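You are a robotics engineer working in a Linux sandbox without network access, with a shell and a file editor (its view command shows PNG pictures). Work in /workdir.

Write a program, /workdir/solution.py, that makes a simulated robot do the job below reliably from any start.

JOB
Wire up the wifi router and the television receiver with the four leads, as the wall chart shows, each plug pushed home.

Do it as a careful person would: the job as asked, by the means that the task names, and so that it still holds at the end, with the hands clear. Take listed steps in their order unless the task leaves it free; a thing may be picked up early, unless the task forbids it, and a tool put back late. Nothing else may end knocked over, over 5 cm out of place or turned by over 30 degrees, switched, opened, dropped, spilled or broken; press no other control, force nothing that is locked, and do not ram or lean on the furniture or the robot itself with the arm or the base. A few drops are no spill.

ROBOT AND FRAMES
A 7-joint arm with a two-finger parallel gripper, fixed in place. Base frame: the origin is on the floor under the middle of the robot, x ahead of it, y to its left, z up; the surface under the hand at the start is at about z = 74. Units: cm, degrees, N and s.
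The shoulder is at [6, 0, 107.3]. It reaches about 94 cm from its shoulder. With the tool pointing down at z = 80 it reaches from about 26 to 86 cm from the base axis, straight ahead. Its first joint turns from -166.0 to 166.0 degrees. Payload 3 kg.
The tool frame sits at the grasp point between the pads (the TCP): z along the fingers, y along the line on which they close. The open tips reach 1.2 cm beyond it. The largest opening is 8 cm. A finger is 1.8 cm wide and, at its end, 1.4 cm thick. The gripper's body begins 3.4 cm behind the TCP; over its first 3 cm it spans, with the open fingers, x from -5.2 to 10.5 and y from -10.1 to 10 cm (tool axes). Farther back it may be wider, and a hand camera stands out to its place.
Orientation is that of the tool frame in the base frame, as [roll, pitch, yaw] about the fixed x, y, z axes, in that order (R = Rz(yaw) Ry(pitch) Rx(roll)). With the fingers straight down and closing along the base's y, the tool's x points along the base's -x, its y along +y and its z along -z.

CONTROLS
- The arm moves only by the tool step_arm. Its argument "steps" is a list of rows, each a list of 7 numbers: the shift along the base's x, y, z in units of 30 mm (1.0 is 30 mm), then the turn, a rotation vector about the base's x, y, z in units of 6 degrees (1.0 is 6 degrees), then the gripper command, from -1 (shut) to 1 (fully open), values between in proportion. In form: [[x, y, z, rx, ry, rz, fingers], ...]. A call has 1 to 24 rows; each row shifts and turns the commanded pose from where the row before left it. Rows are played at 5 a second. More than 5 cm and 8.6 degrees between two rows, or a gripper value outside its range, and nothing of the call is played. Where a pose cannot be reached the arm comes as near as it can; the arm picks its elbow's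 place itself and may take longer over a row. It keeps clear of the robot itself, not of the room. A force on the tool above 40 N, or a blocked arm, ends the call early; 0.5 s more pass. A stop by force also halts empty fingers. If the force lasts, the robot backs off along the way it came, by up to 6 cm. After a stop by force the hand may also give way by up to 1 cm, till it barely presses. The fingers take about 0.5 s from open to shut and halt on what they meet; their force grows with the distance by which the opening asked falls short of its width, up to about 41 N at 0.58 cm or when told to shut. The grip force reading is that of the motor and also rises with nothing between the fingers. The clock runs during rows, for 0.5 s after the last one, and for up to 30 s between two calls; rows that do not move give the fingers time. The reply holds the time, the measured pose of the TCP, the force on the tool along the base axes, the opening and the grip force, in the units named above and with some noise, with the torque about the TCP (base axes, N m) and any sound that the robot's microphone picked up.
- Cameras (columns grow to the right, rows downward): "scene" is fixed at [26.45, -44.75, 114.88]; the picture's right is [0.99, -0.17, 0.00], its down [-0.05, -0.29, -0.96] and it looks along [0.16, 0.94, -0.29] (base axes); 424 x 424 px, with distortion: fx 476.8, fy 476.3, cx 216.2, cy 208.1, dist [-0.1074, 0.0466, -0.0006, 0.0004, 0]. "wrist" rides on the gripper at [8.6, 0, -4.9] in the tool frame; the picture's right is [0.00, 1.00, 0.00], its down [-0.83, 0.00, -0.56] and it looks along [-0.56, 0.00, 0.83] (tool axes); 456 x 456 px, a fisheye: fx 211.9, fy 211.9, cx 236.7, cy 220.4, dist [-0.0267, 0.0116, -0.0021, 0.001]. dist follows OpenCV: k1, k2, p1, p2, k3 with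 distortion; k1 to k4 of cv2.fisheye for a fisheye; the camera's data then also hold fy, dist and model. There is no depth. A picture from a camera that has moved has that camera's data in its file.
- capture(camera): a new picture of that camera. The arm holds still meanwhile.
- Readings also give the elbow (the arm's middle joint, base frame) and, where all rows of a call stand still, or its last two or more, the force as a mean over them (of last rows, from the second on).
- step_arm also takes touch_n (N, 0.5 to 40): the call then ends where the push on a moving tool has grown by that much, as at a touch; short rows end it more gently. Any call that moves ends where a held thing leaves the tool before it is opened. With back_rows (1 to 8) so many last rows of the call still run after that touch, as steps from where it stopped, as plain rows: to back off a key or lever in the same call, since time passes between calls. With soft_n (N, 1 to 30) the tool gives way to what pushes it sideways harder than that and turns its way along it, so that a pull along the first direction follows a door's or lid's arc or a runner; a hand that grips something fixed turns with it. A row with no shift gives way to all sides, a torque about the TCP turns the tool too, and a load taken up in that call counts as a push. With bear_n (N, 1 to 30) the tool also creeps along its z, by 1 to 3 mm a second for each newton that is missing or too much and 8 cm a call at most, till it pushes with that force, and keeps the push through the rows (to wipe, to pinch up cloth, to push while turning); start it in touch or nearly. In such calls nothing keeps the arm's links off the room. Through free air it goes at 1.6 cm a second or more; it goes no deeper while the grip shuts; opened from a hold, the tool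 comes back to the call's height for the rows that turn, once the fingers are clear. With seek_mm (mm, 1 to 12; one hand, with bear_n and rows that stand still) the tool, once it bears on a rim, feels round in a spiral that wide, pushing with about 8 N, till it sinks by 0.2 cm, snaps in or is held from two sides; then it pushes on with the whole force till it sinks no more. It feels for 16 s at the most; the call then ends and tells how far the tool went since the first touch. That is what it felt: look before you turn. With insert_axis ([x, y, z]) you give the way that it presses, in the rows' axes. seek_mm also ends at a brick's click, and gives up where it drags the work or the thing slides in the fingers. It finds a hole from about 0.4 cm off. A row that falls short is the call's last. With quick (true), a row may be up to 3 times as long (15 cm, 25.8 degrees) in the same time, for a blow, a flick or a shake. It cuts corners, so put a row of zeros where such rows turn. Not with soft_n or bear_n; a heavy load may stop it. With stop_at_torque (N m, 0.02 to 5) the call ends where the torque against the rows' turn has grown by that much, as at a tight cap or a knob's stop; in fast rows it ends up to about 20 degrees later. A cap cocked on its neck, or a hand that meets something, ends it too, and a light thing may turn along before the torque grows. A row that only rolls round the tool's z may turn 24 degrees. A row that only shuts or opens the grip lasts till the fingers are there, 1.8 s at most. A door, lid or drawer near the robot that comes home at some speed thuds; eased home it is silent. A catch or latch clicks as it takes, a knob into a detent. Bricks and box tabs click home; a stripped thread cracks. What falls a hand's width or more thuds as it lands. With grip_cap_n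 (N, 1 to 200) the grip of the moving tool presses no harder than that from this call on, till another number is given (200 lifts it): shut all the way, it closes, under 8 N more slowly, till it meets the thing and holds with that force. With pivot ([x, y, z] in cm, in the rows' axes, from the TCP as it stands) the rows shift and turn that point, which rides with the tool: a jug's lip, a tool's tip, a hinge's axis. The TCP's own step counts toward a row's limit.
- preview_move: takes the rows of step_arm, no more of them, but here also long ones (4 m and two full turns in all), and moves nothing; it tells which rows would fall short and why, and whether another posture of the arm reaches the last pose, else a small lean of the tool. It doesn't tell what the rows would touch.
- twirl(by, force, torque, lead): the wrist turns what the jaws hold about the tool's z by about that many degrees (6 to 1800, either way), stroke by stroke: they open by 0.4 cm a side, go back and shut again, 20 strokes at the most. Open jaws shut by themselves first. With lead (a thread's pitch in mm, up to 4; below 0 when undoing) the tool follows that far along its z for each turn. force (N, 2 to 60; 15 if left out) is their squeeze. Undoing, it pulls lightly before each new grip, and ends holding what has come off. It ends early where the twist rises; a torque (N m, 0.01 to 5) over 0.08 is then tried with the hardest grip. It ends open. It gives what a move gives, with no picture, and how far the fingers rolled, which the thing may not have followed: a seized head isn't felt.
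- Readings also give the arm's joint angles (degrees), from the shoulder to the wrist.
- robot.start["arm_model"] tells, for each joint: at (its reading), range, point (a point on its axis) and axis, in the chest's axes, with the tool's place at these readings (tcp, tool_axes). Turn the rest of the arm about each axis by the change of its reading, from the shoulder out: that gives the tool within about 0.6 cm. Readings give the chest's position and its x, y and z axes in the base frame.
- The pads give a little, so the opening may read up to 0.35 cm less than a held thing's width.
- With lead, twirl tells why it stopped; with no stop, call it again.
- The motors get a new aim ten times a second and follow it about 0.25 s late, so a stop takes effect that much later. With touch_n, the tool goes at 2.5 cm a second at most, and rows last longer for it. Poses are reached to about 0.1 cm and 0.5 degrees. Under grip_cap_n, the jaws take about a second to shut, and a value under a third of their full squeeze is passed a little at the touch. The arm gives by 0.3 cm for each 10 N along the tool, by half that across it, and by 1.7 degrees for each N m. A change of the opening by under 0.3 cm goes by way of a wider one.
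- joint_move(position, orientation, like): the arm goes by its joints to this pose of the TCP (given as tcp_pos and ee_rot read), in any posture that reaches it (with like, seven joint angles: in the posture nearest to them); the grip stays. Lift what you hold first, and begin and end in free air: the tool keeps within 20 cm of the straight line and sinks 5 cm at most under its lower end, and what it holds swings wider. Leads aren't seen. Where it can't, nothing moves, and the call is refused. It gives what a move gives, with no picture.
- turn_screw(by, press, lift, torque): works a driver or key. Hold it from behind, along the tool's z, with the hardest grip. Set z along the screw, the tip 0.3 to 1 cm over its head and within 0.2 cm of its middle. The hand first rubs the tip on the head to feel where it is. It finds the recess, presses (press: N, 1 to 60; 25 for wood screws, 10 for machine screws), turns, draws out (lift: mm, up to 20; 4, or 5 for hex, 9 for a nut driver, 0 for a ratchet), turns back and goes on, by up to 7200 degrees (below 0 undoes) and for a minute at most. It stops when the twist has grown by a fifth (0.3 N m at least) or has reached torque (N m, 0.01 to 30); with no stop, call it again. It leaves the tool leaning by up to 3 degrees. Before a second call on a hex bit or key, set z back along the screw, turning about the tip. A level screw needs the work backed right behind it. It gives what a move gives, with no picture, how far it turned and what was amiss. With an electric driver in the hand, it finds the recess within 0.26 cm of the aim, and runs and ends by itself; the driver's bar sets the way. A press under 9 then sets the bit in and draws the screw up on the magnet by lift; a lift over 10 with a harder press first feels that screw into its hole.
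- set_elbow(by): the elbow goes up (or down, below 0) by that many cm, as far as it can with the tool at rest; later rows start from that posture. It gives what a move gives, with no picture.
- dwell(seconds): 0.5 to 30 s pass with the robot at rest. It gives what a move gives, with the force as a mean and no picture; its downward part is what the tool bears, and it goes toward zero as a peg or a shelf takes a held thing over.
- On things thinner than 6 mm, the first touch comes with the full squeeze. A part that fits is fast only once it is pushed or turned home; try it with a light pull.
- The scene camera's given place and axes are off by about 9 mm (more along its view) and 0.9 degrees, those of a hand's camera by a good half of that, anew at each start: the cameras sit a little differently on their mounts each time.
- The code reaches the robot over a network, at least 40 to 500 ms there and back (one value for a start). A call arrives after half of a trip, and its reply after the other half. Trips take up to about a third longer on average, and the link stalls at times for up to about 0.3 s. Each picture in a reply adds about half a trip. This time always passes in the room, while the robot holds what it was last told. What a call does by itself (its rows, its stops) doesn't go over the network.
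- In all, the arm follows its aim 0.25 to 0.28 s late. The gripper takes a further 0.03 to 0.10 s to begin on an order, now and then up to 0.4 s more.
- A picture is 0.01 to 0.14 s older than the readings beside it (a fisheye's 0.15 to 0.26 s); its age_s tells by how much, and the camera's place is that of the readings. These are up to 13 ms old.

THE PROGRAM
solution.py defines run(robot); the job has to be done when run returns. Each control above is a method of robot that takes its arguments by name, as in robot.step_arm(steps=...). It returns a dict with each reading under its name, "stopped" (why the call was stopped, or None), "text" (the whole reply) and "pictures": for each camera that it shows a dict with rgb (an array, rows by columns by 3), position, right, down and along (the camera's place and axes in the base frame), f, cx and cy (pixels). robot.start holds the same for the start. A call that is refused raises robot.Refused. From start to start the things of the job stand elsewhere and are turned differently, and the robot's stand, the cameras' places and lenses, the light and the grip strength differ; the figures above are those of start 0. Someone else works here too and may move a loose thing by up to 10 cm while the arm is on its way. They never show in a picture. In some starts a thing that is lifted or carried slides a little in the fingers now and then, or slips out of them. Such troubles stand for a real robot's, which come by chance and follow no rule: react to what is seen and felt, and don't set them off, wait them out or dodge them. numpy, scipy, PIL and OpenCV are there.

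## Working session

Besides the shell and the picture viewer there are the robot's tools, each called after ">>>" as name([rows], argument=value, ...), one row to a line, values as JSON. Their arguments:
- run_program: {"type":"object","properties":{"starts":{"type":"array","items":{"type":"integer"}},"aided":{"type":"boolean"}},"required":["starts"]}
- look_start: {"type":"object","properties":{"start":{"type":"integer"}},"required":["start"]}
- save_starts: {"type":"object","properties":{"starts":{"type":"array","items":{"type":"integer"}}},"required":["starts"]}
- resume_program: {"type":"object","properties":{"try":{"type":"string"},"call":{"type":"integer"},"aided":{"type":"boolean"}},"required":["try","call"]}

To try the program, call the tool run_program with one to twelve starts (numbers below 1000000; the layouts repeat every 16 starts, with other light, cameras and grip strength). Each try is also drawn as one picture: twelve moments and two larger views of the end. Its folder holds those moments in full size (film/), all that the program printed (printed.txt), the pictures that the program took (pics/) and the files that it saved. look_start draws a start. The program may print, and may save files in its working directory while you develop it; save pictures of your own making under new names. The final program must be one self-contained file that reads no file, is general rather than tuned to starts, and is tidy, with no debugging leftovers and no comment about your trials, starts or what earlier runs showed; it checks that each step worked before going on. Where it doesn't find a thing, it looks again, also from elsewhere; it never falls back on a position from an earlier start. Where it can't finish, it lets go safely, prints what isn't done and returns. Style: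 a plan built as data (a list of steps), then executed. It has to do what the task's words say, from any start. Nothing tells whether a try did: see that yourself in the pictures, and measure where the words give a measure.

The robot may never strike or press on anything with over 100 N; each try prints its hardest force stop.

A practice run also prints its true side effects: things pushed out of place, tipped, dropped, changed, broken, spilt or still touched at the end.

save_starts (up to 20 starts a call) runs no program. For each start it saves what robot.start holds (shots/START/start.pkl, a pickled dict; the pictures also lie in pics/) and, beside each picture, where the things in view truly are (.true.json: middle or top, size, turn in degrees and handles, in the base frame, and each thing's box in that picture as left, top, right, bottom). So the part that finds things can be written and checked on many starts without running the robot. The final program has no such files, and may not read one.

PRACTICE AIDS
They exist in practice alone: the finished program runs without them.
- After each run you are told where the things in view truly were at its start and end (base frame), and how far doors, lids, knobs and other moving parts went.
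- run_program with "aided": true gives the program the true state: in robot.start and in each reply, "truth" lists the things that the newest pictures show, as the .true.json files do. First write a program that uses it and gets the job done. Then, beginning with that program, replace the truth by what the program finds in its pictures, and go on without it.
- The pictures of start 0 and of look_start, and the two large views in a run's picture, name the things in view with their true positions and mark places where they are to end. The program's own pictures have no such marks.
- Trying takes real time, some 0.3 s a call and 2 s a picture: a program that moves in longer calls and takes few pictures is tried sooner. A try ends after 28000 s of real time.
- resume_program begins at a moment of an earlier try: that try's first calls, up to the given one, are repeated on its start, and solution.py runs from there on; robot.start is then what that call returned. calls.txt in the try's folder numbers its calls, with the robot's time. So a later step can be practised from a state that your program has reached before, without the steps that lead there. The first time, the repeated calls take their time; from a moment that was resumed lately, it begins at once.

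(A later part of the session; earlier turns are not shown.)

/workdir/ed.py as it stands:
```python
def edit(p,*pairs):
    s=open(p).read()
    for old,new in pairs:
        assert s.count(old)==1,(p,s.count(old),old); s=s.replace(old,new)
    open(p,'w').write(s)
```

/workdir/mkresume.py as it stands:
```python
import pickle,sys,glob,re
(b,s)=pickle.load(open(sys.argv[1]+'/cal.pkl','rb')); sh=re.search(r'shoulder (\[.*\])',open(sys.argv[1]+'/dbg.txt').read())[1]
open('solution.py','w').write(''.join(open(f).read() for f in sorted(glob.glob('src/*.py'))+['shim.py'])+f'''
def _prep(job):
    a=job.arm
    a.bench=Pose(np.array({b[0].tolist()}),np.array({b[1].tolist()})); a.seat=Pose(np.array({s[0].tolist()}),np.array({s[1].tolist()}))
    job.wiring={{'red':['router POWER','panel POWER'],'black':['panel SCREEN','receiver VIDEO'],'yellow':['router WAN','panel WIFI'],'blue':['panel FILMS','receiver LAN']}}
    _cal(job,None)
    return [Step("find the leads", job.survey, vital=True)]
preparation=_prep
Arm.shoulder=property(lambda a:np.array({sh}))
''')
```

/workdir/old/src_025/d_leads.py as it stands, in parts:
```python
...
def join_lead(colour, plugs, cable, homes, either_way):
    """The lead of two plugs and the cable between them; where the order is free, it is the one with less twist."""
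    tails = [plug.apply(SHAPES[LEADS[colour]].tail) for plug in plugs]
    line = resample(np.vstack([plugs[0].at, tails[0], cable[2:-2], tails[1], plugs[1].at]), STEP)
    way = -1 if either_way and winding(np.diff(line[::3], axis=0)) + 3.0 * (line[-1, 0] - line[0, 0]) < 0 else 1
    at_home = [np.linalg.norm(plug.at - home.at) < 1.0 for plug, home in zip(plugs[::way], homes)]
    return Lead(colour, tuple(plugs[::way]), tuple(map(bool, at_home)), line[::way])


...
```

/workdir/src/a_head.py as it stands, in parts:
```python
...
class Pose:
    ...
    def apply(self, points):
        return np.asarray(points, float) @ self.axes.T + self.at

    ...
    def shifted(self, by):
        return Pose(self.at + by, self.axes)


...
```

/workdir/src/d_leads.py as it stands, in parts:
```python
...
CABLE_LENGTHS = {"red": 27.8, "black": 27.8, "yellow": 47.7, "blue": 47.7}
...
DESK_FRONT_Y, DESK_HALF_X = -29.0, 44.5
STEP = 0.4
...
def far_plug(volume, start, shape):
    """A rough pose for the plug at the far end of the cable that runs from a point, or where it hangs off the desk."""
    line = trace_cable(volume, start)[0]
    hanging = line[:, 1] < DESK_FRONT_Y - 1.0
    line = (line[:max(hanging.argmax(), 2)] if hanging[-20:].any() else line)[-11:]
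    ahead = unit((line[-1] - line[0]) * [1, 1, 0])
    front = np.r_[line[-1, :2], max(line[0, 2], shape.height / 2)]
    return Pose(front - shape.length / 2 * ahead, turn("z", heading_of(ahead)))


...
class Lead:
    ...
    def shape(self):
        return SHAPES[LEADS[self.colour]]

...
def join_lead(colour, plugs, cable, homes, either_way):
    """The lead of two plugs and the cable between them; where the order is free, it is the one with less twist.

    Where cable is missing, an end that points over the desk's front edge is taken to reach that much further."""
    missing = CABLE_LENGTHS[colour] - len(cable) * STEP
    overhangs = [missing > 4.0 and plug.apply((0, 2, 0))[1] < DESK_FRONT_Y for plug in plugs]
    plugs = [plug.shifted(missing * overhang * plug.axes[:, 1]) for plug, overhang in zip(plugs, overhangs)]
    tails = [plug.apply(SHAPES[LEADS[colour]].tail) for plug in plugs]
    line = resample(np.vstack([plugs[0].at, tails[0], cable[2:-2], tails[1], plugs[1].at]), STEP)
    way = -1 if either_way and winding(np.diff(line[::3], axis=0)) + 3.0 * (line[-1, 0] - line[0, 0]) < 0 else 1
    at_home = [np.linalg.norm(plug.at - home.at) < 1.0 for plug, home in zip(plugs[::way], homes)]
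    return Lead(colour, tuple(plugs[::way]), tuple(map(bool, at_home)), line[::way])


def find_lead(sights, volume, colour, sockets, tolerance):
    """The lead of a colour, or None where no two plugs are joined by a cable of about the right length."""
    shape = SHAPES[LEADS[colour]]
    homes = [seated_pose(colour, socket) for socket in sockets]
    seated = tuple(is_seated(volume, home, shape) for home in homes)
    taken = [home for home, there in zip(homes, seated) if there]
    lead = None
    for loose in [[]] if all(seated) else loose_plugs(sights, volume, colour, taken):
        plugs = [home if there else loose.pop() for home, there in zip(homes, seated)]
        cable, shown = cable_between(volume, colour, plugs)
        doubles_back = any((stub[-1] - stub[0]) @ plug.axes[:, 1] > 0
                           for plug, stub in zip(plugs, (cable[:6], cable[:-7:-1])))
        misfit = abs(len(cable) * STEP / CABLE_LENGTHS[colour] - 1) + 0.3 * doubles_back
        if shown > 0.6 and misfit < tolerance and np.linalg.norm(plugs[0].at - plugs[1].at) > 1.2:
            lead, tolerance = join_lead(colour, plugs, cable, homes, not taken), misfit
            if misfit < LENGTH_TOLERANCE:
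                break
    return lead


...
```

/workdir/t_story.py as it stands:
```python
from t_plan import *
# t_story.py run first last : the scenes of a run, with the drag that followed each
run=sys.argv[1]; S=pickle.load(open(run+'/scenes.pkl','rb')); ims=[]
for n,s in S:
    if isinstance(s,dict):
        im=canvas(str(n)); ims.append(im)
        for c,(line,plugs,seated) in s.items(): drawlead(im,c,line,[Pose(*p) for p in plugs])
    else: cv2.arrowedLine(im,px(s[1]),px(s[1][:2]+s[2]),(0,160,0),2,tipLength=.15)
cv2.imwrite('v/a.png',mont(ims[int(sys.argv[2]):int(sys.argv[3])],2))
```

View /workdir/v/a.png

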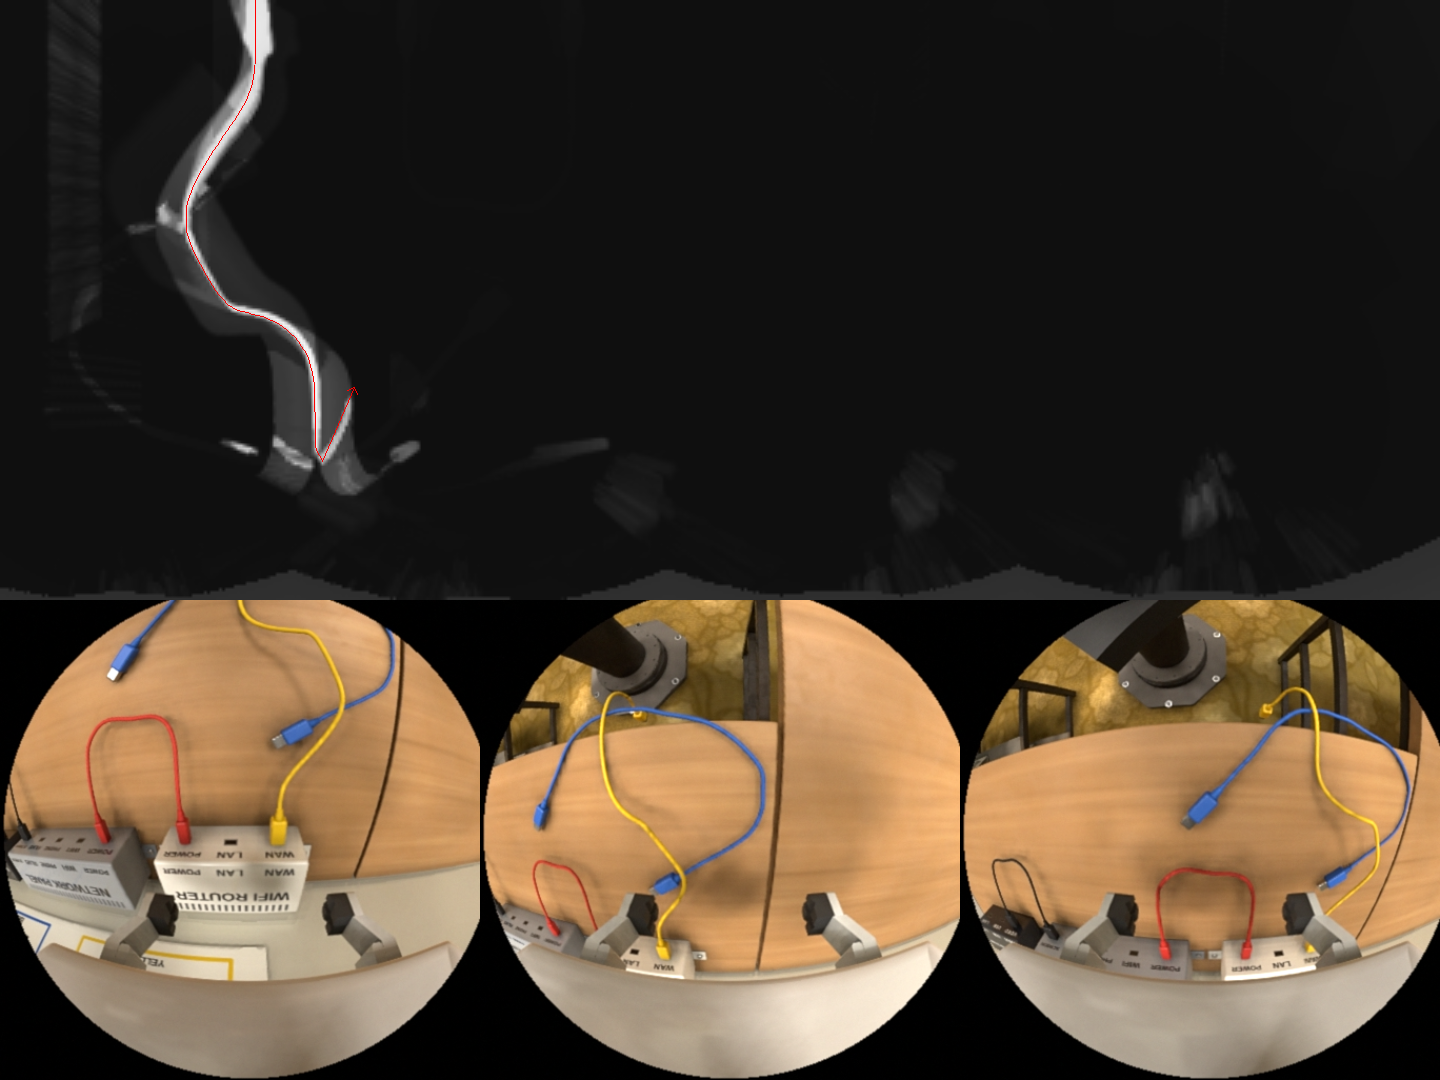

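```bash
cd /workdir; python - <<'E'
from ed import edit
edit('src/d_leads.py',('''    hanging = line[:, 1] < DESK_FRONT_Y - 1.0
    line = (line[:max(hanging.argmax(), 2)] if hanging[-20:].any() else line)[-11:]''','''    hanging = line[:, 1] < DESK_FRONT_Y - 0.4
    line = (line[:max(hanging.argmax(), 2)] if hanging[-25:].any() else line)[-11:]'''),
('''    """The lead of two plugs and the cable between them; where the order is free, it is the one with less twist.

    Where cable is missing, an end that points over the desk's front edge is taken to reach that much further."""
    missing = CABLE_LENGTHS[colour] - len(cable) * STEP
    overhangs = [missing > 4.0 and plug.apply((0, 2, 0))[1] < DESK_FRONT_Y for plug in plugs]
    plugs = [plug.shifted(missing * overhang * plug.axes[:, 1]) for plug, overhang in zip(plugs, overhangs)]
''','''    """The lead of two plugs and the cable between them; where the order is free, it is the one with less twist."""
'''),
('''    """The lead of a colour, or None where no two plugs are joined by a cable of about the right length."""''',
'''    """The lead of a colour, or None where no two plugs are joined by a cable of about the right length.

    Where cable is missing, an end that points over the desk's front edge is taken to reach that much further."""'''),
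('''        misfit = abs(len(cable) * STEP / CABLE_LENGTHS[colour] - 1) + 0.3 * doubles_back
''','''        missing = CABLE_LENGTHS[colour] - len(cable) * STEP
        hanging = [missing > 4.0 and plug.apply(shape.tip)[1] < DESK_FRONT_Y for plug in plugs]
        plugs = [plug.shifted(hangs * missing * plug.axes[:, 1]) for plug, hangs in zip(plugs, hanging)]
        misfit = (0.2 if any(hanging) else abs(missing) / CABLE_LENGTHS[colour]) + 0.3 * doubles_back
'''))
E
awk 'length>120{print FILENAME": "FNR}' src/*.py; python t_next.py 026_start235:14:yellow 026_start235:28:yellow 026_start235:42:yellow 025_start235:149:yellow; cat t_regress.py
```

```text
026_start235:14:yellow ['yel>blu', 'yel>blu'] end 1 free False [  3.6  36.8  -2.4 -20.4 -13.5   3. ] lean 0.0
     yellow still_awkward (array([-27.2, -27.9,   0.7]), 10.0, 90, array([-17.,  17.]))
026_start235:28:yellow ['blu>yel', 'yel>blu'] end 1 free False [  3.8  36.6  -2.3 -20.2 -13.5   3. ] lean 0.0
     yellow still_awkward (array([-27.2, -28.8,   0.6]), 10.0, 90, array([-15.6,  15.6]))
026_start235:42:yellow ['yel>blu', 'yel>blu'] end 1 free False [  3.8  36.8  -2.5 -20.4 -13.4   3. ] lean 0.0
     yellow still_awkward (array([-27.2, -27.2,   0.7]), 10.0, 90, array([-17.,  17.]))
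025_start235:149:yellow ['yel>blu'] end 1 free False [  3.8  31.2  -7.8 -14.7  -7.    3. ] lean 0.0
     yellow still_awkward (array([-19.7, -24.6,   0.4]), 10.0, 90, array([-19.1,  11. ]))
from t_plan import *
for run in sys.argv[1:]:
    V,B=runviews(g,run); S=[(n,s) for n,s in pickle.load(open(run+'/scenes.pkl','rb')) if isinstance(s,dict)]; worst=[]; ratios=[]; t0=time.time()
    for n,s in S:
        ks=[k for k in V if k<=n][-7:]; sights=[Sight.of(*V[k][:2]) for k in ks]; vol=carve(sights)
        for c,(line,plugs,seated) in s.items():
            l=find_lead(sights,vol[c],c,W[c],LENGTH_TOLERANCE)
            if l is None: print('  lost',run,n,c); continue
            d=cKDTree(line).query(l.line)[0].max(); dp=max(np.linalg.norm(p.at-q[0]) for p,q in zip(l.plugs,plugs)); worst.append(max(d,dp))
            if max(d,dp)>0.5 or l.seated!=seated: print('  differs',run,n,c,round(d,1),round(dp,1),l.seated,seated)
    print(run,len(S),'worst',round(max(worst),2),round((time.time()-t0)/len(S),1),'s',flush=True); del V
```

```bash
cd /workdir; python mkresume.py runs/023_start235
```

```text
(no output)
```

>>> resume_program(try="023_start235", call=372)

```text
start 235: the program ran to its end; ended at 1694 s after 497 calls; force stops 0; side effects: none; picture: runs/027_start235/film.png
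truly, at the start (base frame, cm): yellow lead middle [46.6, 20.7, 74.3]; yellow plug middle [46.3, 35.1, 74.7], turned -50.0 degrees; yellow plug middle [63.0, 15.1, 74.7], turned -50.0 degrees; blue lead middle [21.5, 39.8, 74.3]; blue plug middle [16.0, 56.7, 74.7], turned -29.0 degrees; blue plug middle [38.8, 44.1, 74.7], turned -29.0 degrees; red lead middle [19.2, 43.4, 74.3]; red plug middle [23.4, 52.6, 74.6], turned -57.0 degrees; red plug middle [29.4, 43.4, 74.6], turned -57.0 degrees; black lead middle [36.2, 20.9, 74.3]; black plug middle [41.2, 29.9, 74.6], turned -62.0 degrees; black plug middle [46.4, 20.2, 74.7], turned -62.0 degrees
truly, at the end (base frame, cm): yellow lead middle [23.2, 51.1, 75.5]; yellow plug middle [22.9, 65.6, 77.6], turned -43.0 degrees; yellow plug middle [41.2, 47.3, 77.6], turned -45.0 degrees; blue lead middle [48.9, 22.5, 75.4]; blue plug middle [48.3, 40.2, 77.7], turned -45.0 degrees; blue plug middle [66.7, 21.8, 77.6], turned -45.0 degrees; red lead middle [27.6, 48.5, 76.7]; red plug middle [29.8, 58.5, 77.6], turned -45.0 degrees; red plug middle [37.6, 50.7, 77.6], turned -45.0 degrees; black lead middle [49.6, 26.6, 76.5]; black plug middle [51.7, 36.5, 77.6], turned -45.0 degrees; black plug middle [59.5, 28.7, 77.6], turned -45.0 degrees
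yellow lead: something is in the way of the fingers; looking again
yellow lead: the yellow plug is not where it was; looking again
yellow lead: the yellow plug is not where it was; looking again
Done: all eight plugs are home.
```

```bash
cd /workdir; grep -v "LEAN" runs/027_start235/dbg.txt | cut -c1-230 | sed 's/red IN IN | bla IN IN | //' | head -70; python t_story.py runs/027_start235 0 12
```

```text
bench [45.7, 44.67, 74.02] shoulder [3.5, -59.7]
[28 780s] scene yel IN -27,-48,0.8/-179,0,0 | blu -33,-11,0.8/-53,-10,16 -15,-21,0.7/-44,-1,-16 ['yel>blu', 'yel>blu']
   hindered yellow 1 False move yellow still_awkward [3.6, 36.9, -2.4, -20.5, -13.5, 3.0]
[28 780s] drag ('yellow', [-27.2, -27.9, 0.7], 2, 10.0, 90, [-17.0, 17.0])
     posture 57 [88.0, -2.0, -39.0, 152.0, -6.0, 20.0, 9.0] [55.0, -2.0, -6.0, 152.0, -2.0, 20.0, 6.0] None
[85 903s] scene yel IN -26,-2,1.2/-10,0,0 | blu -33,-9,0.6/-78,-3,19 -18,-20,0.8/-59,3,8 ['yel>blu']
   hindered yellow 1 False move yellow still_awkward [-0.9, -2.4, 13.8, 17.3, 7.0, 3.0]
[85 903s] drag ('yellow', [-26.7, -8.0, 1.3], -10, 4.0, 0, [-1.0, -3.9])
PRINT yellow lead: something is in the way of the fingers; looking again
[133 986s] scene yel IN -29,-9,0.7/147,1,8 | blu -33,-10,0.8/-79,1,12 -18,-20,0.8/-59,4,8 ['red>yel', 'red>yel', 'yel>blu']
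   hindered yellow 1 False move yellow still_awkward [0.0, -2.5, 11.8, 14.4, -3.0, -3.0]
[133 986s] drag ('yellow', [-25.1, -10.8, 0.5], 101, 0.3, 0, [-8.7, -5.0])
[186 1084s] scene yel IN -34,-16,0.8/62,0,0 | blu -35,-6,0.8/-63,-1,17 -18,-20,0.8/-58,3,8 []
PRINT yellow lead: the yellow plug is not where it was; looking again
[237 1169s] scene yel IN -34,-16,0.8/64,0,0 | blu -35,-6,0.7/-63,-3,17 -18,-20,0.8/-58,4,9 []
PRINT yellow lead: the yellow plug is not where it was; looking again
[288 1255s] scene yel IN -34,-16,0.8/63,0,0 | blu -35,-6,0.8/-64,-0,18 -18,-20,0.8/-58,3,8 []
   hindered yellow 1 True move yellow still_awkward [3.5, 6.5, 10.1, 9.3, 1.7, 3.0]
[288 1255s] drag ('yellow', [-29.8, -17.6, 0.6], 89, 4.0, 0, [-4.0, 0.0])
[341 1351s] scene yel IN -33,-9,0.8/63,2,7 | blu -35,-6,1.0/-67,7,17 -18,-20,0.8/-58,4,8 ['yel>blu', 'blu>yel']
   hindered yellow 1 False move yellow still_awkward [-0.1, -0.4, 12.4, 10.7, 1.7, 3.0]
[341 1351s] drag ('yellow', [-25.2, -16.6, 1.0], -14, 4.0, 0, [-2.0, -3.5])
[366 1399s] scene yel IN -32,-10,0.8/44,1,-6 | blu -35,-6,0.9/-66,2,23 -18,-21,0.8/-59,3,-13 ['yel>blu', 'blu>yel']
[373 1413s] plug yellow 1 [-31.8, -10.2] 44.0 err None
[383 1447s] push panel WIFI True True 1.48 [0.01, -0.0, -0.04]
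[401 1473s] scene yel IN IN | blu -35,-6,0.7/-61,-4,21 -18,-20,0.9/-59,7,9 ['red>yel', 'red>yel']
     posture 404 [84.0, -2.0, -35.0, 152.0, -4.0, 20.0, 8.0] [64.0, -2.0, -15.0, 152.0, -3.0, 20.0, 7.0] None
PRESS router WAN 0.12500000000000056 0.15000000000000058
[410 1512s] push router WAN True False 1.5 [0.07, -0.06, 0.14]
[428 1537s] scene yel IN IN | blu -35,-6,1.0/-80,23,22 -18,-20,0.8/-59,3,-8 ['red>yel', 'red>yel']
[434 1550s] plug blue 1 [-17.6, -20.5] -59.0 err None
[445 1602s] push receiver LAN True True 1.51 [0.04, 0.06, -0.04]
[463 1626s] scene yel IN IN | blu -3,-10,0.7/37,0,-3 IN ['red>yel', 'red>yel']
[469 1636s] plug blue 0 [-2.9, -9.7] 38.0 err None
[478 1662s] push panel FILMS True True 1.5 [0.05, 0.11, 0.04]
[496 1689s] scene yel IN IN | blu IN IN ['red>yel', 'red>yel']
PRINT Done: all eight plugs are home.
```

View /workdir/v/a.png

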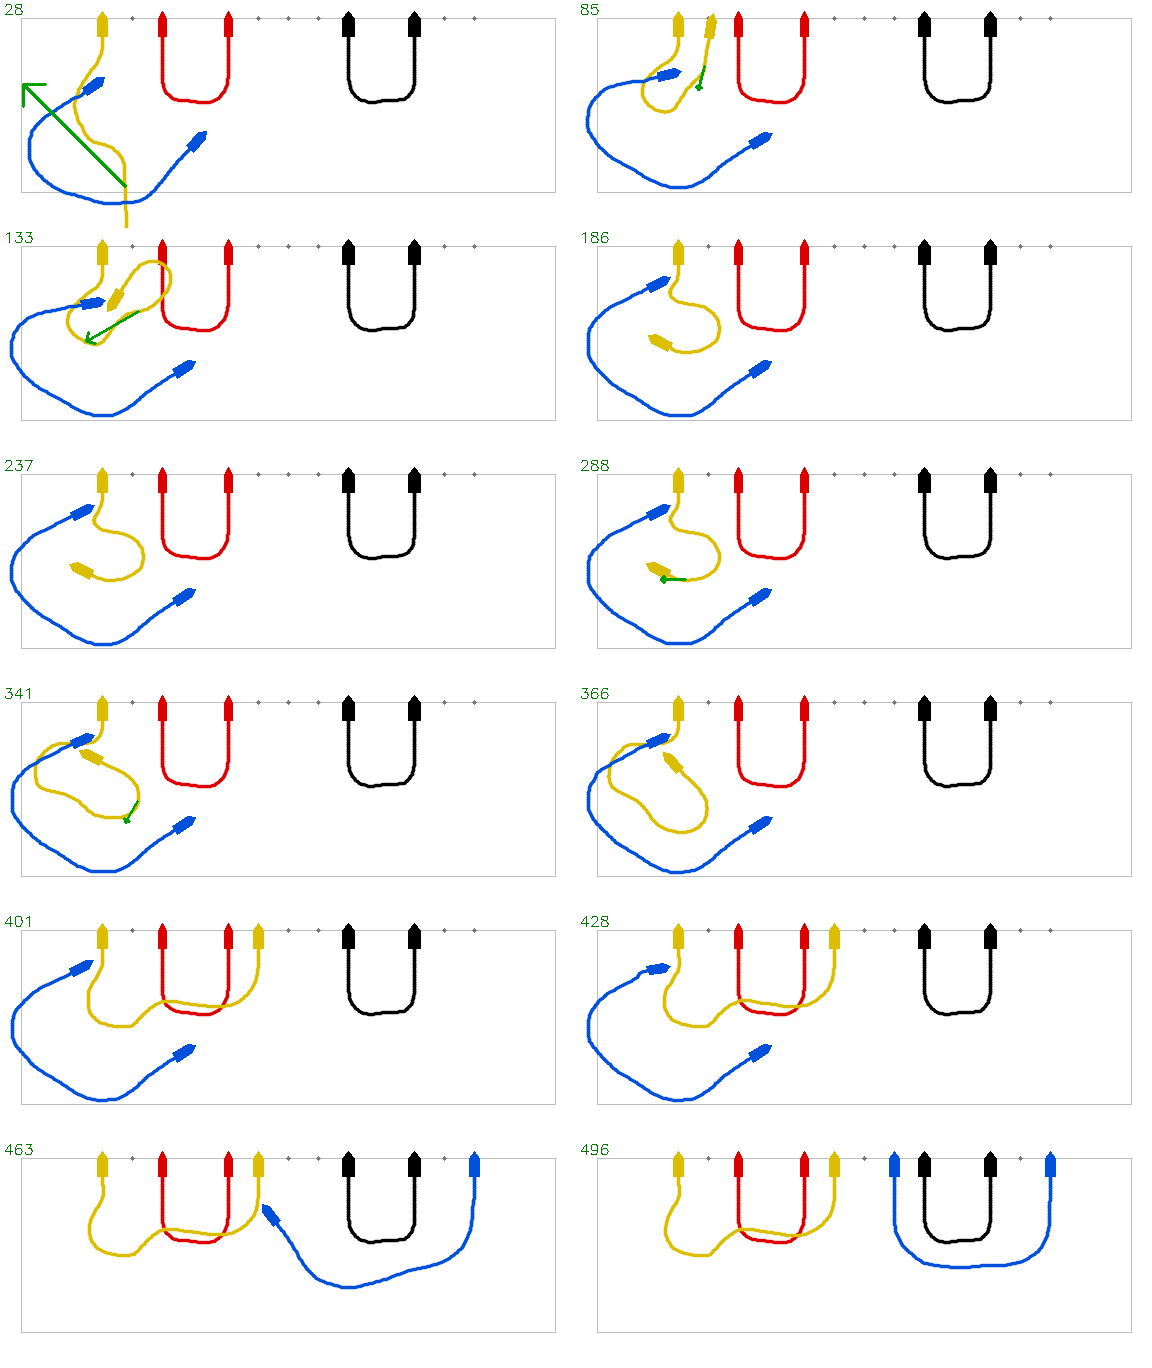

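```bash
cd /workdir; cp -r src old/src_028; cat src/*.py shim.py > solution.py; python -m pyflakes solution.py 2>/dev/null | head
```

```text
(no output)
```

>>> run_program(starts=[272,273,274,275,277,278,280,281,283,284,285,286])

```text
start 272: the program ran to its end; ended at 781 s after 405 calls; force stops 0; side effects: none; picture: runs/028_start272/film.png
truly, at the start (base frame, cm): yellow lead middle [37.5, 17.7, 74.2]; yellow plug middle [33.2, 35.0, 74.7], turned -33.0 degrees; yellow plug middle [55.0, 20.9, 74.7], turned -33.0 degrees; blue lead middle [12.2, 48.8, 74.3]; blue plug middle [11.0, 66.6, 74.7], turned -43.0 degrees; blue plug middle [30.0, 48.8, 74.7], turned -43.0 degrees; red lead middle [17.0, 49.5, 74.3]; red plug middle [16.4, 59.7, 74.6], turned -29.0 degrees; red plug middle [26.0, 54.4, 74.6], turned -29.0 degrees; black lead middle [36.8, 22.7, 74.3]; black plug middle [42.7, 31.0, 74.6], turned -68.0 degrees; black plug middle [46.8, 20.8, 74.6], turned -68.0 degrees
truly, at the end (base frame, cm): yellow lead middle [20.0, 51.6, 75.5]; yellow plug middle [19.3, 69.2, 77.7], turned -45.0 degrees; yellow plug middle [37.7, 50.8, 77.6], turned -45.0 degrees; blue lead middle [44.9, 27.1, 75.4]; blue plug middle [44.8, 43.8, 77.6], turned -45.0 degrees; blue plug middle [63.2, 25.4, 77.6], turned -46.0 degrees; red lead middle [24.1, 52.0, 76.7]; red plug middle [26.3, 62.0, 77.6], turned -45.0 degrees; red plug middle [34.1, 54.2, 77.6], turned -45.0 degrees; black lead middle [46.0, 30.1, 76.3]; black plug middle [48.1, 40.0, 77.5], turned -45.0 degrees; black plug middle [56.0, 32.3, 77.6], turned -45.0 degrees
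Done: all eight plugs are home.

start 273: the program ran to its end; ended at 625 s after 307 calls; force stops 0; side effects: none; picture: runs/028_start273/film.png
truly, at the start (base frame, cm): yellow lead middle [52.1, 13.1, 74.3]; yellow plug middle [48.7, 30.5, 74.7], turned -36.0 degrees; yellow plug middle [69.8, 15.3, 74.7], turned -36.0 degrees; blue lead middle [28.1, 27.5, 73.3]; blue plug middle [20.5, 43.6, 74.7], turned -22.0 degrees; blue plug middle [44.6, 33.8, 74.7], turned -22.0 degrees; red lead middle [28.8, 37.4, 74.3]; red plug middle [28.5, 47.6, 74.6], turned -31.0 degrees; red plug middle [38.0, 42.0, 74.6], turned -31.0 degrees; black lead middle [58.5, 17.9, 74.3]; black plug middle [57.1, 28.0, 74.6], turned -25.0 degrees; black plug middle [67.1, 23.4, 74.6], turned -25.0 degrees
truly, at the end (base frame, cm): yellow lead middle [30.7, 47.8, 75.4]; yellow plug middle [29.9, 65.7, 77.6], turned -45.0 degrees; yellow plug middle [48.3, 47.3, 77.7], turned -45.0 degrees; blue lead middle [56.2, 22.4, 75.4]; blue plug middle [55.4, 40.2, 77.6], turned -45.0 degrees; blue plug middle [73.8, 21.8, 77.6], turned -45.0 degrees; red lead middle [34.7, 48.5, 76.7]; red plug middle [36.9, 58.5, 77.6], turned -45.0 degrees; red plug middle [44.7, 50.7, 77.6], turned -45.0 degrees; black lead middle [56.7, 26.5, 76.3]; black plug middle [58.7, 36.4, 77.4], turned -45.0 degrees; black plug middle [66.6, 28.7, 77.7], turned -45.0 degrees
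Done: all eight plugs are home.

start 274: the program ran to its end; ended at 752 s after 404 calls; force stops 0; side effects: none; picture: runs/028_start274/film.png
truly, at the start (base frame, cm): yellow lead middle [41.7, 28.2, 74.3]; yellow plug middle [45.1, 45.6, 74.7], turned -58.0 degrees; yellow plug middle [58.9, 23.6, 74.7], turned -58.0 degrees; blue lead middle [21.8, 46.9, 74.3]; blue plug middle [20.6, 64.9, 74.7], turned -43.0 degrees; blue plug middle [39.4, 47.0, 74.7], turned -44.0 degrees; red lead middle [20.6, 45.4, 74.6]; red plug middle [19.1, 55.6, 74.6], turned -24.0 degrees; red plug middle [29.5, 50.7, 74.6], turned -26.0 degrees; black lead middle [48.2, 28.5, 74.3]; black plug middle [50.8, 38.4, 74.6], turned -47.0 degrees; black plug middle [58.3, 30.3, 74.6], turned -47.0 degrees
truly, at the end (base frame, cm): yellow lead middle [23.6, 55.1, 75.4]; yellow plug middle [22.9, 72.7, 77.6], turned -45.0 degrees; yellow plug middle [41.2, 54.3, 77.6], turned -45.0 degrees; blue lead middle [49.1, 29.5, 75.5]; blue plug middle [48.3, 47.3, 77.6], turned -45.0 degrees; blue plug middle [66.7, 28.9, 77.7], turned -45.0 degrees; red lead middle [27.6, 55.6, 76.7]; red plug middle [29.8, 65.5, 77.6], turned -45.0 degrees; red plug middle [37.6, 57.7, 77.6], turned -45.0 degrees; black lead middle [49.6, 33.6, 76.7]; black plug middle [51.7, 43.6, 77.6], turned -45.0 degrees; black plug middle [59.5, 35.8, 77.6], turned -45.0 degrees
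Done: all eight plugs are home.

start 275: the program ran to its end; ended at 800 s after 382 calls; force stops 0; side effects: none; picture: runs/028_start275/film.png
truly, at the start (base frame, cm): yellow lead middle [31.4, 16.3, 74.2]; yellow plug middle [28.7, 33.9, 74.7], turned -38.0 degrees; yellow plug middle [49.1, 17.8, 74.7], turned -38.0 degrees; blue lead middle [5.7, 44.4, 74.3]; blue plug middle [7.2, 62.2, 74.7], turned -52.0 degrees; blue plug middle [23.3, 41.7, 74.7], turned -52.0 degrees; red lead middle [15.2, 46.4, 74.3]; red plug middle [16.1, 56.6, 74.6], turned -38.0 degrees; red plug middle [24.8, 49.8, 74.6], turned -38.0 degrees; black lead middle [37.1, 21.8, 74.3]; black plug middle [37.4, 32.0, 74.6], turned -35.0 degrees; black plug middle [46.5, 25.8, 74.6], turned -35.0 degrees
truly, at the end (base frame, cm): yellow lead middle [12.9, 51.7, 75.4]; yellow plug middle [12.3, 69.2, 77.6], turned -45.0 degrees; yellow plug middle [30.7, 50.8, 77.6], turned -45.0 degrees; blue lead middle [38.5, 26.0, 75.4]; blue plug middle [37.7, 43.7, 77.6], turned -45.0 degrees; blue plug middle [56.1, 25.4, 77.6], turned -45.0 degrees; red lead middle [17.0, 52.0, 76.6]; red plug middle [19.2, 62.0, 77.6], turned -45.0 degrees; red plug middle [27.0, 54.2, 77.6], turned -45.0 degrees; black lead middle [39.0, 30.1, 76.7]; black plug middle [41.1, 40.0, 77.6], turned -45.0 degrees; black plug middle [48.9, 32.3, 77.6], turned -45.0 degrees
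Done: all eight plugs are home.

start 277: the program ran to its end; ended at 734 s after 355 calls; force stops 0; side effects: none; picture: runs/028_start277/film.png
truly, at the start (base frame, cm): yellow lead middle [46.3, 26.0, 74.3]; yellow plug middle [47.6, 43.7, 74.7], turned -51.0 degrees; yellow plug middle [64.0, 23.5, 74.7], turned -51.0 degrees; blue lead middle [20.1, 42.8, 74.3]; blue plug middle [23.0, 60.4, 74.7], turned -56.0 degrees; blue plug middle [37.4, 38.7, 74.7], turned -56.0 degrees; red lead middle [22.6, 43.7, 74.3]; red plug middle [23.5, 53.9, 74.6], turned -38.0 degrees; red plug middle [32.2, 47.2, 74.6], turned -38.0 degrees; black lead middle [41.4, 24.7, 74.7]; black plug middle [46.2, 33.7, 74.7], turned -61.0 degrees; black plug middle [51.5, 24.1, 74.7], turned -60.0 degrees
truly, at the end (base frame, cm): yellow lead middle [27.0, 51.7, 75.4]; yellow plug middle [26.4, 69.2, 77.6], turned -45.0 degrees; yellow plug middle [44.8, 50.8, 77.6], turned -45.0 degrees; blue lead middle [52.6, 26.0, 75.5]; blue plug middle [51.9, 43.7, 77.6], turned -45.0 degrees; blue plug middle [70.2, 25.4, 77.7], turned -45.0 degrees; red lead middle [31.2, 52.1, 76.7]; red plug middle [33.3, 62.0, 77.6], turned -45.0 degrees; red plug middle [41.1, 54.2, 77.6], turned -45.0 degrees; black lead middle [53.1, 30.1, 76.7]; black plug middle [55.3, 40.0, 77.6], turned -45.0 degrees; black plug middle [63.0, 32.3, 77.7], turned -45.0 degrees
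Done: all eight plugs are home.

start 278: the program ran to its end; ended at 782 s after 403 calls; force stops 0; side effects: none; picture: runs/028_start278/film.png
truly, at the start (base frame, cm): yellow lead middle [27.6, 25.0, 74.1]; yellow plug middle [27.5, 42.7, 74.7], turned -47.0 degrees; yellow plug middle [45.4, 23.8, 74.7], turned -46.0 degrees; blue lead middle [13.9, 42.3, 74.3]; blue plug middle [14.2, 60.1, 74.7], turned -48.0 degrees; blue plug middle [31.6, 40.8, 74.7], turned -48.0 degrees; red lead middle [16.5, 54.1, 74.3]; red plug middle [20.1, 64.2, 74.6], turned -54.0 degrees; red plug middle [26.5, 55.2, 74.6], turned -54.0 degrees; black lead middle [34.1, 35.1, 74.3]; black plug middle [37.6, 45.3, 74.6], turned -56.0 degrees; black plug middle [43.7, 36.2, 74.6], turned -56.0 degrees
truly, at the end (base frame, cm): yellow lead middle [13.1, 58.5, 75.4]; yellow plug middle [12.3, 76.3, 77.6], turned -45.0 degrees; yellow plug middle [30.6, 57.9, 77.6], turned -45.0 degrees; blue lead middle [38.5, 33.1, 75.5]; blue plug middle [37.7, 50.8, 77.6], turned -45.0 degrees; blue plug middle [56.1, 32.4, 77.6], turned -45.0 degrees; red lead middle [17.3, 58.6, 76.8]; red plug middle [19.2, 69.1, 77.6], turned -45.0 degrees; red plug middle [27.0, 61.3, 77.7], turned -45.0 degrees; black lead middle [39.7, 36.5, 76.8]; black plug middle [41.1, 47.1, 77.7], turned -45.0 degrees; black plug middle [48.9, 39.4, 77.6], turned -45.0 degrees
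Done: all eight plugs are home.

start 280: the program ran to its end; ended at 837 s after 406 calls; force stops 0; side effects: none; picture: runs/028_start280/film.png
truly, at the start (base frame, cm): yellow lead middle [45.5, 17.6, 74.4]; yellow plug middle [44.6, 35.4, 74.8], turned -44.0 degrees; yellow plug middle [63.3, 17.3, 74.7], turned -44.0 degrees; blue lead middle [13.7, 39.1, 74.1]; blue plug middle [17.9, 56.4, 74.7], turned -61.0 degrees; blue plug middle [30.7, 33.7, 74.7], turned -61.0 degrees; red lead middle [27.0, 38.8, 74.3]; red plug middle [24.8, 48.8, 74.6], turned -20.0 degrees; red plug middle [35.2, 45.0, 74.6], turned -20.0 degrees; black lead middle [40.4, 29.4, 74.3]; black plug middle [41.8, 39.5, 74.6], turned -41.0 degrees; black plug middle [50.1, 32.3, 74.6], turned -41.0 degrees
truly, at the end (base frame, cm): yellow lead middle [23.7, 48.0, 75.4]; yellow plug middle [22.9, 65.7, 77.6], turned -45.0 degrees; yellow plug middle [41.3, 47.2, 77.6], turned -45.0 degrees; blue lead middle [49.0, 22.5, 75.4]; blue plug middle [48.3, 40.2, 77.6], turned -45.0 degrees; blue plug middle [66.7, 21.8, 77.6], turned -45.0 degrees; red lead middle [27.6, 48.5, 76.7]; red plug middle [29.8, 58.5, 77.6], turned -45.0 degrees; red plug middle [37.6, 50.7, 77.6], turned -45.0 degrees; black lead middle [49.6, 26.6, 76.8]; black plug middle [51.7, 36.5, 77.6], turned -45.0 degrees; black plug middle [59.5, 28.7, 77.7], turned -45.0 degrees
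Done: all eight plugs are home.

start 281: the program ran to its end; ended at 785 s after 403 calls; force stops 0; side effects: none; picture: runs/028_start281/film.png
truly, at the start (base frame, cm): yellow lead middle [48.2, 21.8, 74.3]; yellow plug middle [47.8, 39.6, 74.7], turned -46.0 degrees; yellow plug middle [66.0, 21.0, 74.7], turned -46.0 degrees; blue lead middle [25.2, 44.5, 74.3]; blue plug middle [21.3, 61.9, 74.7], turned -34.0 degrees; blue plug middle [42.7, 47.2, 74.7], turned -34.0 degrees; red lead middle [26.6, 49.3, 74.3]; red plug middle [27.9, 59.5, 74.6], turned -40.0 degrees; red plug middle [36.4, 52.4, 74.6], turned -40.0 degrees; black lead middle [50.7, 23.9, 74.3]; black plug middle [54.4, 33.4, 74.6], turned -54.0 degrees; black plug middle [60.9, 24.5, 74.6], turned -54.0 degrees
truly, at the end (base frame, cm): yellow lead middle [30.6, 55.2, 75.4]; yellow plug middle [29.9, 72.7, 77.6], turned -45.0 degrees; yellow plug middle [48.3, 54.3, 77.6], turned -45.0 degrees; blue lead middle [56.5, 29.4, 75.4]; blue plug middle [55.4, 47.3, 77.6], turned -45.0 degrees; blue plug middle [73.8, 28.9, 77.6], turned -45.0 degrees; red lead middle [34.7, 55.6, 76.7]; red plug middle [36.9, 65.5, 77.6], turned -45.0 degrees; red plug middle [44.7, 57.7, 77.6], turned -45.0 degrees; black lead middle [56.7, 33.6, 76.6]; black plug middle [58.8, 43.6, 77.6], turned -45.0 degrees; black plug middle [66.6, 35.8, 77.6], turned -45.0 degrees
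blue lead: the blue cable has slipped out; looking again
Done: all eight plugs are home.

start 283: the program ran to its end; ended at 739 s after 361 calls; force stops 0; side effects: none; picture: runs/028_start283/film.png
truly, at the start (base frame, cm): yellow lead middle [46.6, 20.7, 74.3]; yellow plug middle [46.3, 35.1, 74.7], turned -50.0 degrees; yellow plug middle [63.0, 15.1, 74.7], turned -50.0 degrees; blue lead middle [21.5, 39.8, 74.3]; blue plug middle [16.0, 56.7, 74.7], turned -29.0 degrees; blue plug middle [38.8, 44.1, 74.7], turned -29.0 degrees; red lead middle [19.2, 43.4, 74.3]; red plug middle [23.4, 52.6, 74.6], turned -57.0 degrees; red plug middle [29.4, 43.4, 74.6], turned -57.0 degrees; black lead middle [36.2, 20.9, 74.3]; black plug middle [41.2, 29.9, 74.6], turned -62.0 degrees; black plug middle [46.4, 20.2, 74.7], turned -62.0 degrees
truly, at the end (base frame, cm): yellow lead middle [24.4, 51.2, 75.4]; yellow plug middle [22.9, 65.7, 77.6], turned -45.0 degrees; yellow plug middle [41.2, 47.3, 77.6], turned -45.0 degrees; blue lead middle [49.1, 22.4, 75.4]; blue plug middle [48.3, 40.2, 77.6], turned -45.0 degrees; blue plug middle [66.7, 21.8, 77.6], turned -45.0 degrees; red lead middle [27.6, 48.5, 76.8]; red plug middle [29.8, 58.4, 77.6], turned -45.0 degrees; red plug middle [37.6, 50.7, 77.7], turned -45.0 degrees; black lead middle [49.6, 26.6, 76.7]; black plug middle [51.7, 36.5, 77.6], turned -45.0 degrees; black plug middle [59.5, 28.7, 77.7], turned -45.0 degrees
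Done: all eight plugs are home.

start 284: the program ran to its end; ended at 743 s after 380 calls; force stops 0; side effects: none; picture: runs/028_start284/film.png
truly, at the start (base frame, cm): yellow lead middle [42.1, 29.4, 74.3]; yellow plug middle [44.6, 47.0, 74.7], turned -55.0 degrees; yellow plug middle [59.5, 25.7, 74.7], turned -55.0 degrees; blue lead middle [16.8, 58.0, 74.3]; blue plug middle [24.9, 73.8, 74.7], turned -74.0 degrees; blue plug middle [32.0, 48.8, 74.7], turned -74.0 degrees; red lead middle [23.3, 54.6, 74.3]; red plug middle [25.8, 64.5, 74.6], turned -47.0 degrees; red plug middle [33.3, 56.5, 74.6], turned -47.0 degrees; black lead middle [47.4, 34.7, 74.3]; black plug middle [50.7, 44.4, 74.6], turned -51.0 degrees; black plug middle [57.6, 35.8, 74.6], turned -51.0 degrees
truly, at the end (base frame, cm): yellow lead middle [27.0, 58.7, 75.4]; yellow plug middle [26.4, 76.3, 77.6], turned -45.0 degrees; yellow plug middle [44.8, 57.9, 77.6], turned -45.0 degrees; blue lead middle [52.7, 33.1, 75.5]; blue plug middle [51.9, 50.8, 77.6], turned -45.0 degrees; blue plug middle [70.2, 32.4, 77.7], turned -45.0 degrees; red lead middle [31.2, 59.1, 76.7]; red plug middle [33.3, 69.1, 77.6], turned -45.0 degrees; red plug middle [41.1, 61.3, 77.6], turned -45.0 degrees; black lead middle [53.1, 37.2, 76.7]; black plug middle [55.3, 47.1, 77.6], turned -45.0 degrees; black plug middle [63.0, 39.3, 77.6], turned -45.0 degrees
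Done: all eight plugs are home.

start 285: the program ran to its end; ended at 718 s after 408 calls; force stops 0; side effects: none; picture: runs/028_start285/film.png
truly, at the start (base frame, cm): yellow lead middle [34.4, 22.4, 74.3]; yellow plug middle [37.0, 40.0, 74.7], turned -55.0 degrees; yellow plug middle [51.8, 18.6, 74.7], turned -55.0 degrees; blue lead middle [7.8, 51.8, 74.3]; blue plug middle [14.9, 68.1, 74.7], turned -70.0 degrees; blue plug middle [23.6, 43.6, 74.7], turned -70.0 degrees; red lead middle [17.1, 47.8, 74.3]; red plug middle [17.7, 58.0, 74.6], turned -35.0 degrees; red plug middle [26.6, 51.6, 74.6], turned -35.0 degrees; black lead middle [45.6, 24.5, 74.3]; black plug middle [47.6, 34.5, 74.6], turned -44.0 degrees; black plug middle [55.5, 26.8, 74.6], turned -44.0 degrees
truly, at the end (base frame, cm): yellow lead middle [16.4, 55.2, 75.3]; yellow plug middle [15.8, 72.7, 77.6], turned -45.0 degrees; yellow plug middle [34.2, 54.3, 77.5], turned -45.0 degrees; blue lead middle [42.0, 29.5, 75.4]; blue plug middle [41.3, 47.3, 77.6], turned -45.0 degrees; blue plug middle [59.6, 28.9, 77.6], turned -46.0 degrees; red lead middle [20.6, 55.6, 76.6]; red plug middle [22.7, 65.5, 77.6], turned -45.0 degrees; red plug middle [30.5, 57.8, 77.6], turned -45.0 degrees; black lead middle [42.5, 33.7, 76.7]; black plug middle [44.6, 43.6, 77.6], turned -45.0 degrees; black plug middle [52.4, 35.8, 77.6], turned -45.0 degrees
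Done: all eight plugs are home.

start 286: the program ran to its end; ended at 1219 s after 552 calls; force stops 0; side effects: none; picture: runs/028_start286/film.png
truly, at the start (base frame, cm): yellow lead middle [32.4, 26.3, 74.3]; yellow plug middle [31.7, 44.1, 74.7], turned -45.0 degrees; yellow plug middle [50.2, 25.8, 74.7], turned -45.0 degrees; blue lead middle [14.2, 54.8, 74.3]; blue plug middle [13.0, 70.7, 74.7], turned -48.0 degrees; blue plug middle [30.5, 51.6, 74.7], turned -48.0 degrees; red lead middle [8.5, 43.9, 74.3]; red plug middle [14.4, 52.3, 74.7], turned -68.0 degrees; red plug middle [18.6, 42.1, 74.6], turned -68.0 degrees; black lead middle [31.6, 29.2, 74.3]; black plug middle [32.7, 39.4, 74.6], turned -39.0 degrees; black plug middle [41.3, 32.5, 74.6], turned -39.0 degrees
truly, at the end (base frame, cm): yellow lead middle [12.9, 58.5, 75.4]; yellow plug middle [12.3, 76.3, 77.6], turned -45.0 degrees; yellow plug middle [30.6, 57.9, 77.6], turned -45.0 degrees; blue lead middle [39.6, 35.0, 75.4]; blue plug middle [37.7, 50.8, 77.6], turned -45.0 degrees; blue plug middle [56.1, 32.4, 77.6], turned -45.0 degrees; red lead middle [16.9, 59.3, 76.7]; red plug middle [19.2, 69.1, 77.6], turned -45.0 degrees; red plug middle [27.0, 61.3, 77.6], turned -45.0 degrees; black lead middle [38.9, 37.2, 76.8]; black plug middle [41.1, 47.1, 77.6], turned -45.0 degrees; black plug middle [48.9, 39.3, 77.7], turned -45.0 degrees
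Done: all eight plugs are home.
```

```bash
cd /workdir; grep "SCREEN\|plug black\|LEAN" runs/028_start273/dbg.txt runs/028_start272/dbg.txt | cut -c1-200; echo; grep -h "push" runs/028_*/dbg.txt | awk '{print $4,$5,$6,$7}' | sort | uniq -c; grep -h "  !" runs/028_*/dbg.txt | cut -c1-160 | head -20; grep -c "\] drag" runs/028_*/dbg.txt; grep -B3 -A3 slipped runs/028_start281/dbg.txt | cut -c1-220
```

```text
runs/028_start273/dbg.txt:[43 75s] plug black 0 [14.7, -8.5] 20.0 err None
runs/028_start273/dbg.txt:[52 100s] push panel SCREEN True True 2.02 [-0.02, 0.14, 0.02]
runs/028_start273/dbg.txt:[76 140s] plug black 1 [24.0, -4.6] -17.0 err None
runs/028_start273/dbg.txt:   LEAN 15.0 higher 0.0 0 2.01 [-0.22, -0.53, 1.14]
runs/028_start272/dbg.txt:[109 200s] plug black 0 [12.6, -11.6] -23.0 err None
runs/028_start272/dbg.txt:[118 224s] push panel SCREEN True True 2.01 [-0.03, 0.22, -0.02]
runs/028_start272/dbg.txt:[142 262s] plug black 1 [23.3, -15.2] -56.0 err None

     12 panel FILMS True True
     12 panel POWER True True
     12 panel SCREEN True True
     12 panel WIFI True True
      8 receiver LAN True False
     12 receiver LAN True True
      1 receiver VIDEO True False
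     12 receiver VIDEO True True
      1 router POWER True False
     12 router POWER True True
      3 router WAN True False
     12 router WAN True True
     ! 244 stopped in row 6: the held thing left the tool; the commanded pose is now the measured one
runs/028_start272/dbg.txt:3
runs/028_start273/dbg.txt:0
runs/028_start274/dbg.txt:3
runs/028_start275/dbg.txt:2
runs/028_start277/dbg.txt:1
runs/028_start278/dbg.txt:2
runs/028_start280/dbg.txt:3
runs/028_start281/dbg.txt:3
runs/028_start283/dbg.txt:2
runs/028_start284/dbg.txt:2
runs/028_start285/dbg.txt:3
runs/028_start286/dbg.txt:7
   hindered blue 1 False move blue still_awkward [-1.4, 6.3, 11.2, 16.7, 6.9, 3.0]
[237 451s] drag ('blue', [-2.1, -21.8, 0.3], -4, 4.0, 0, [32.0, 0.0])
     ! 244 stopped in row 6: the held thing left the tool; the commanded pose is now the measured one
PRINT blue lead: the blue cable has slipped out; looking again
[262 503s] scene red IN IN | bla IN IN | yel IN IN | blu -17,-16,0.8/48,3,-4 12,-13,0.7/34,1,-14 ['bla>blu', 'yel>blu']
   hindered blue 1 False move blue still_awkward [-1.4, 6.4, 10.1, 14.3, 4.6, -3.0]
[262 503s] drag ('blue', [17.1, -23.4, 0.3], -3, 0.3, 0, [13.5, -3.6])
```

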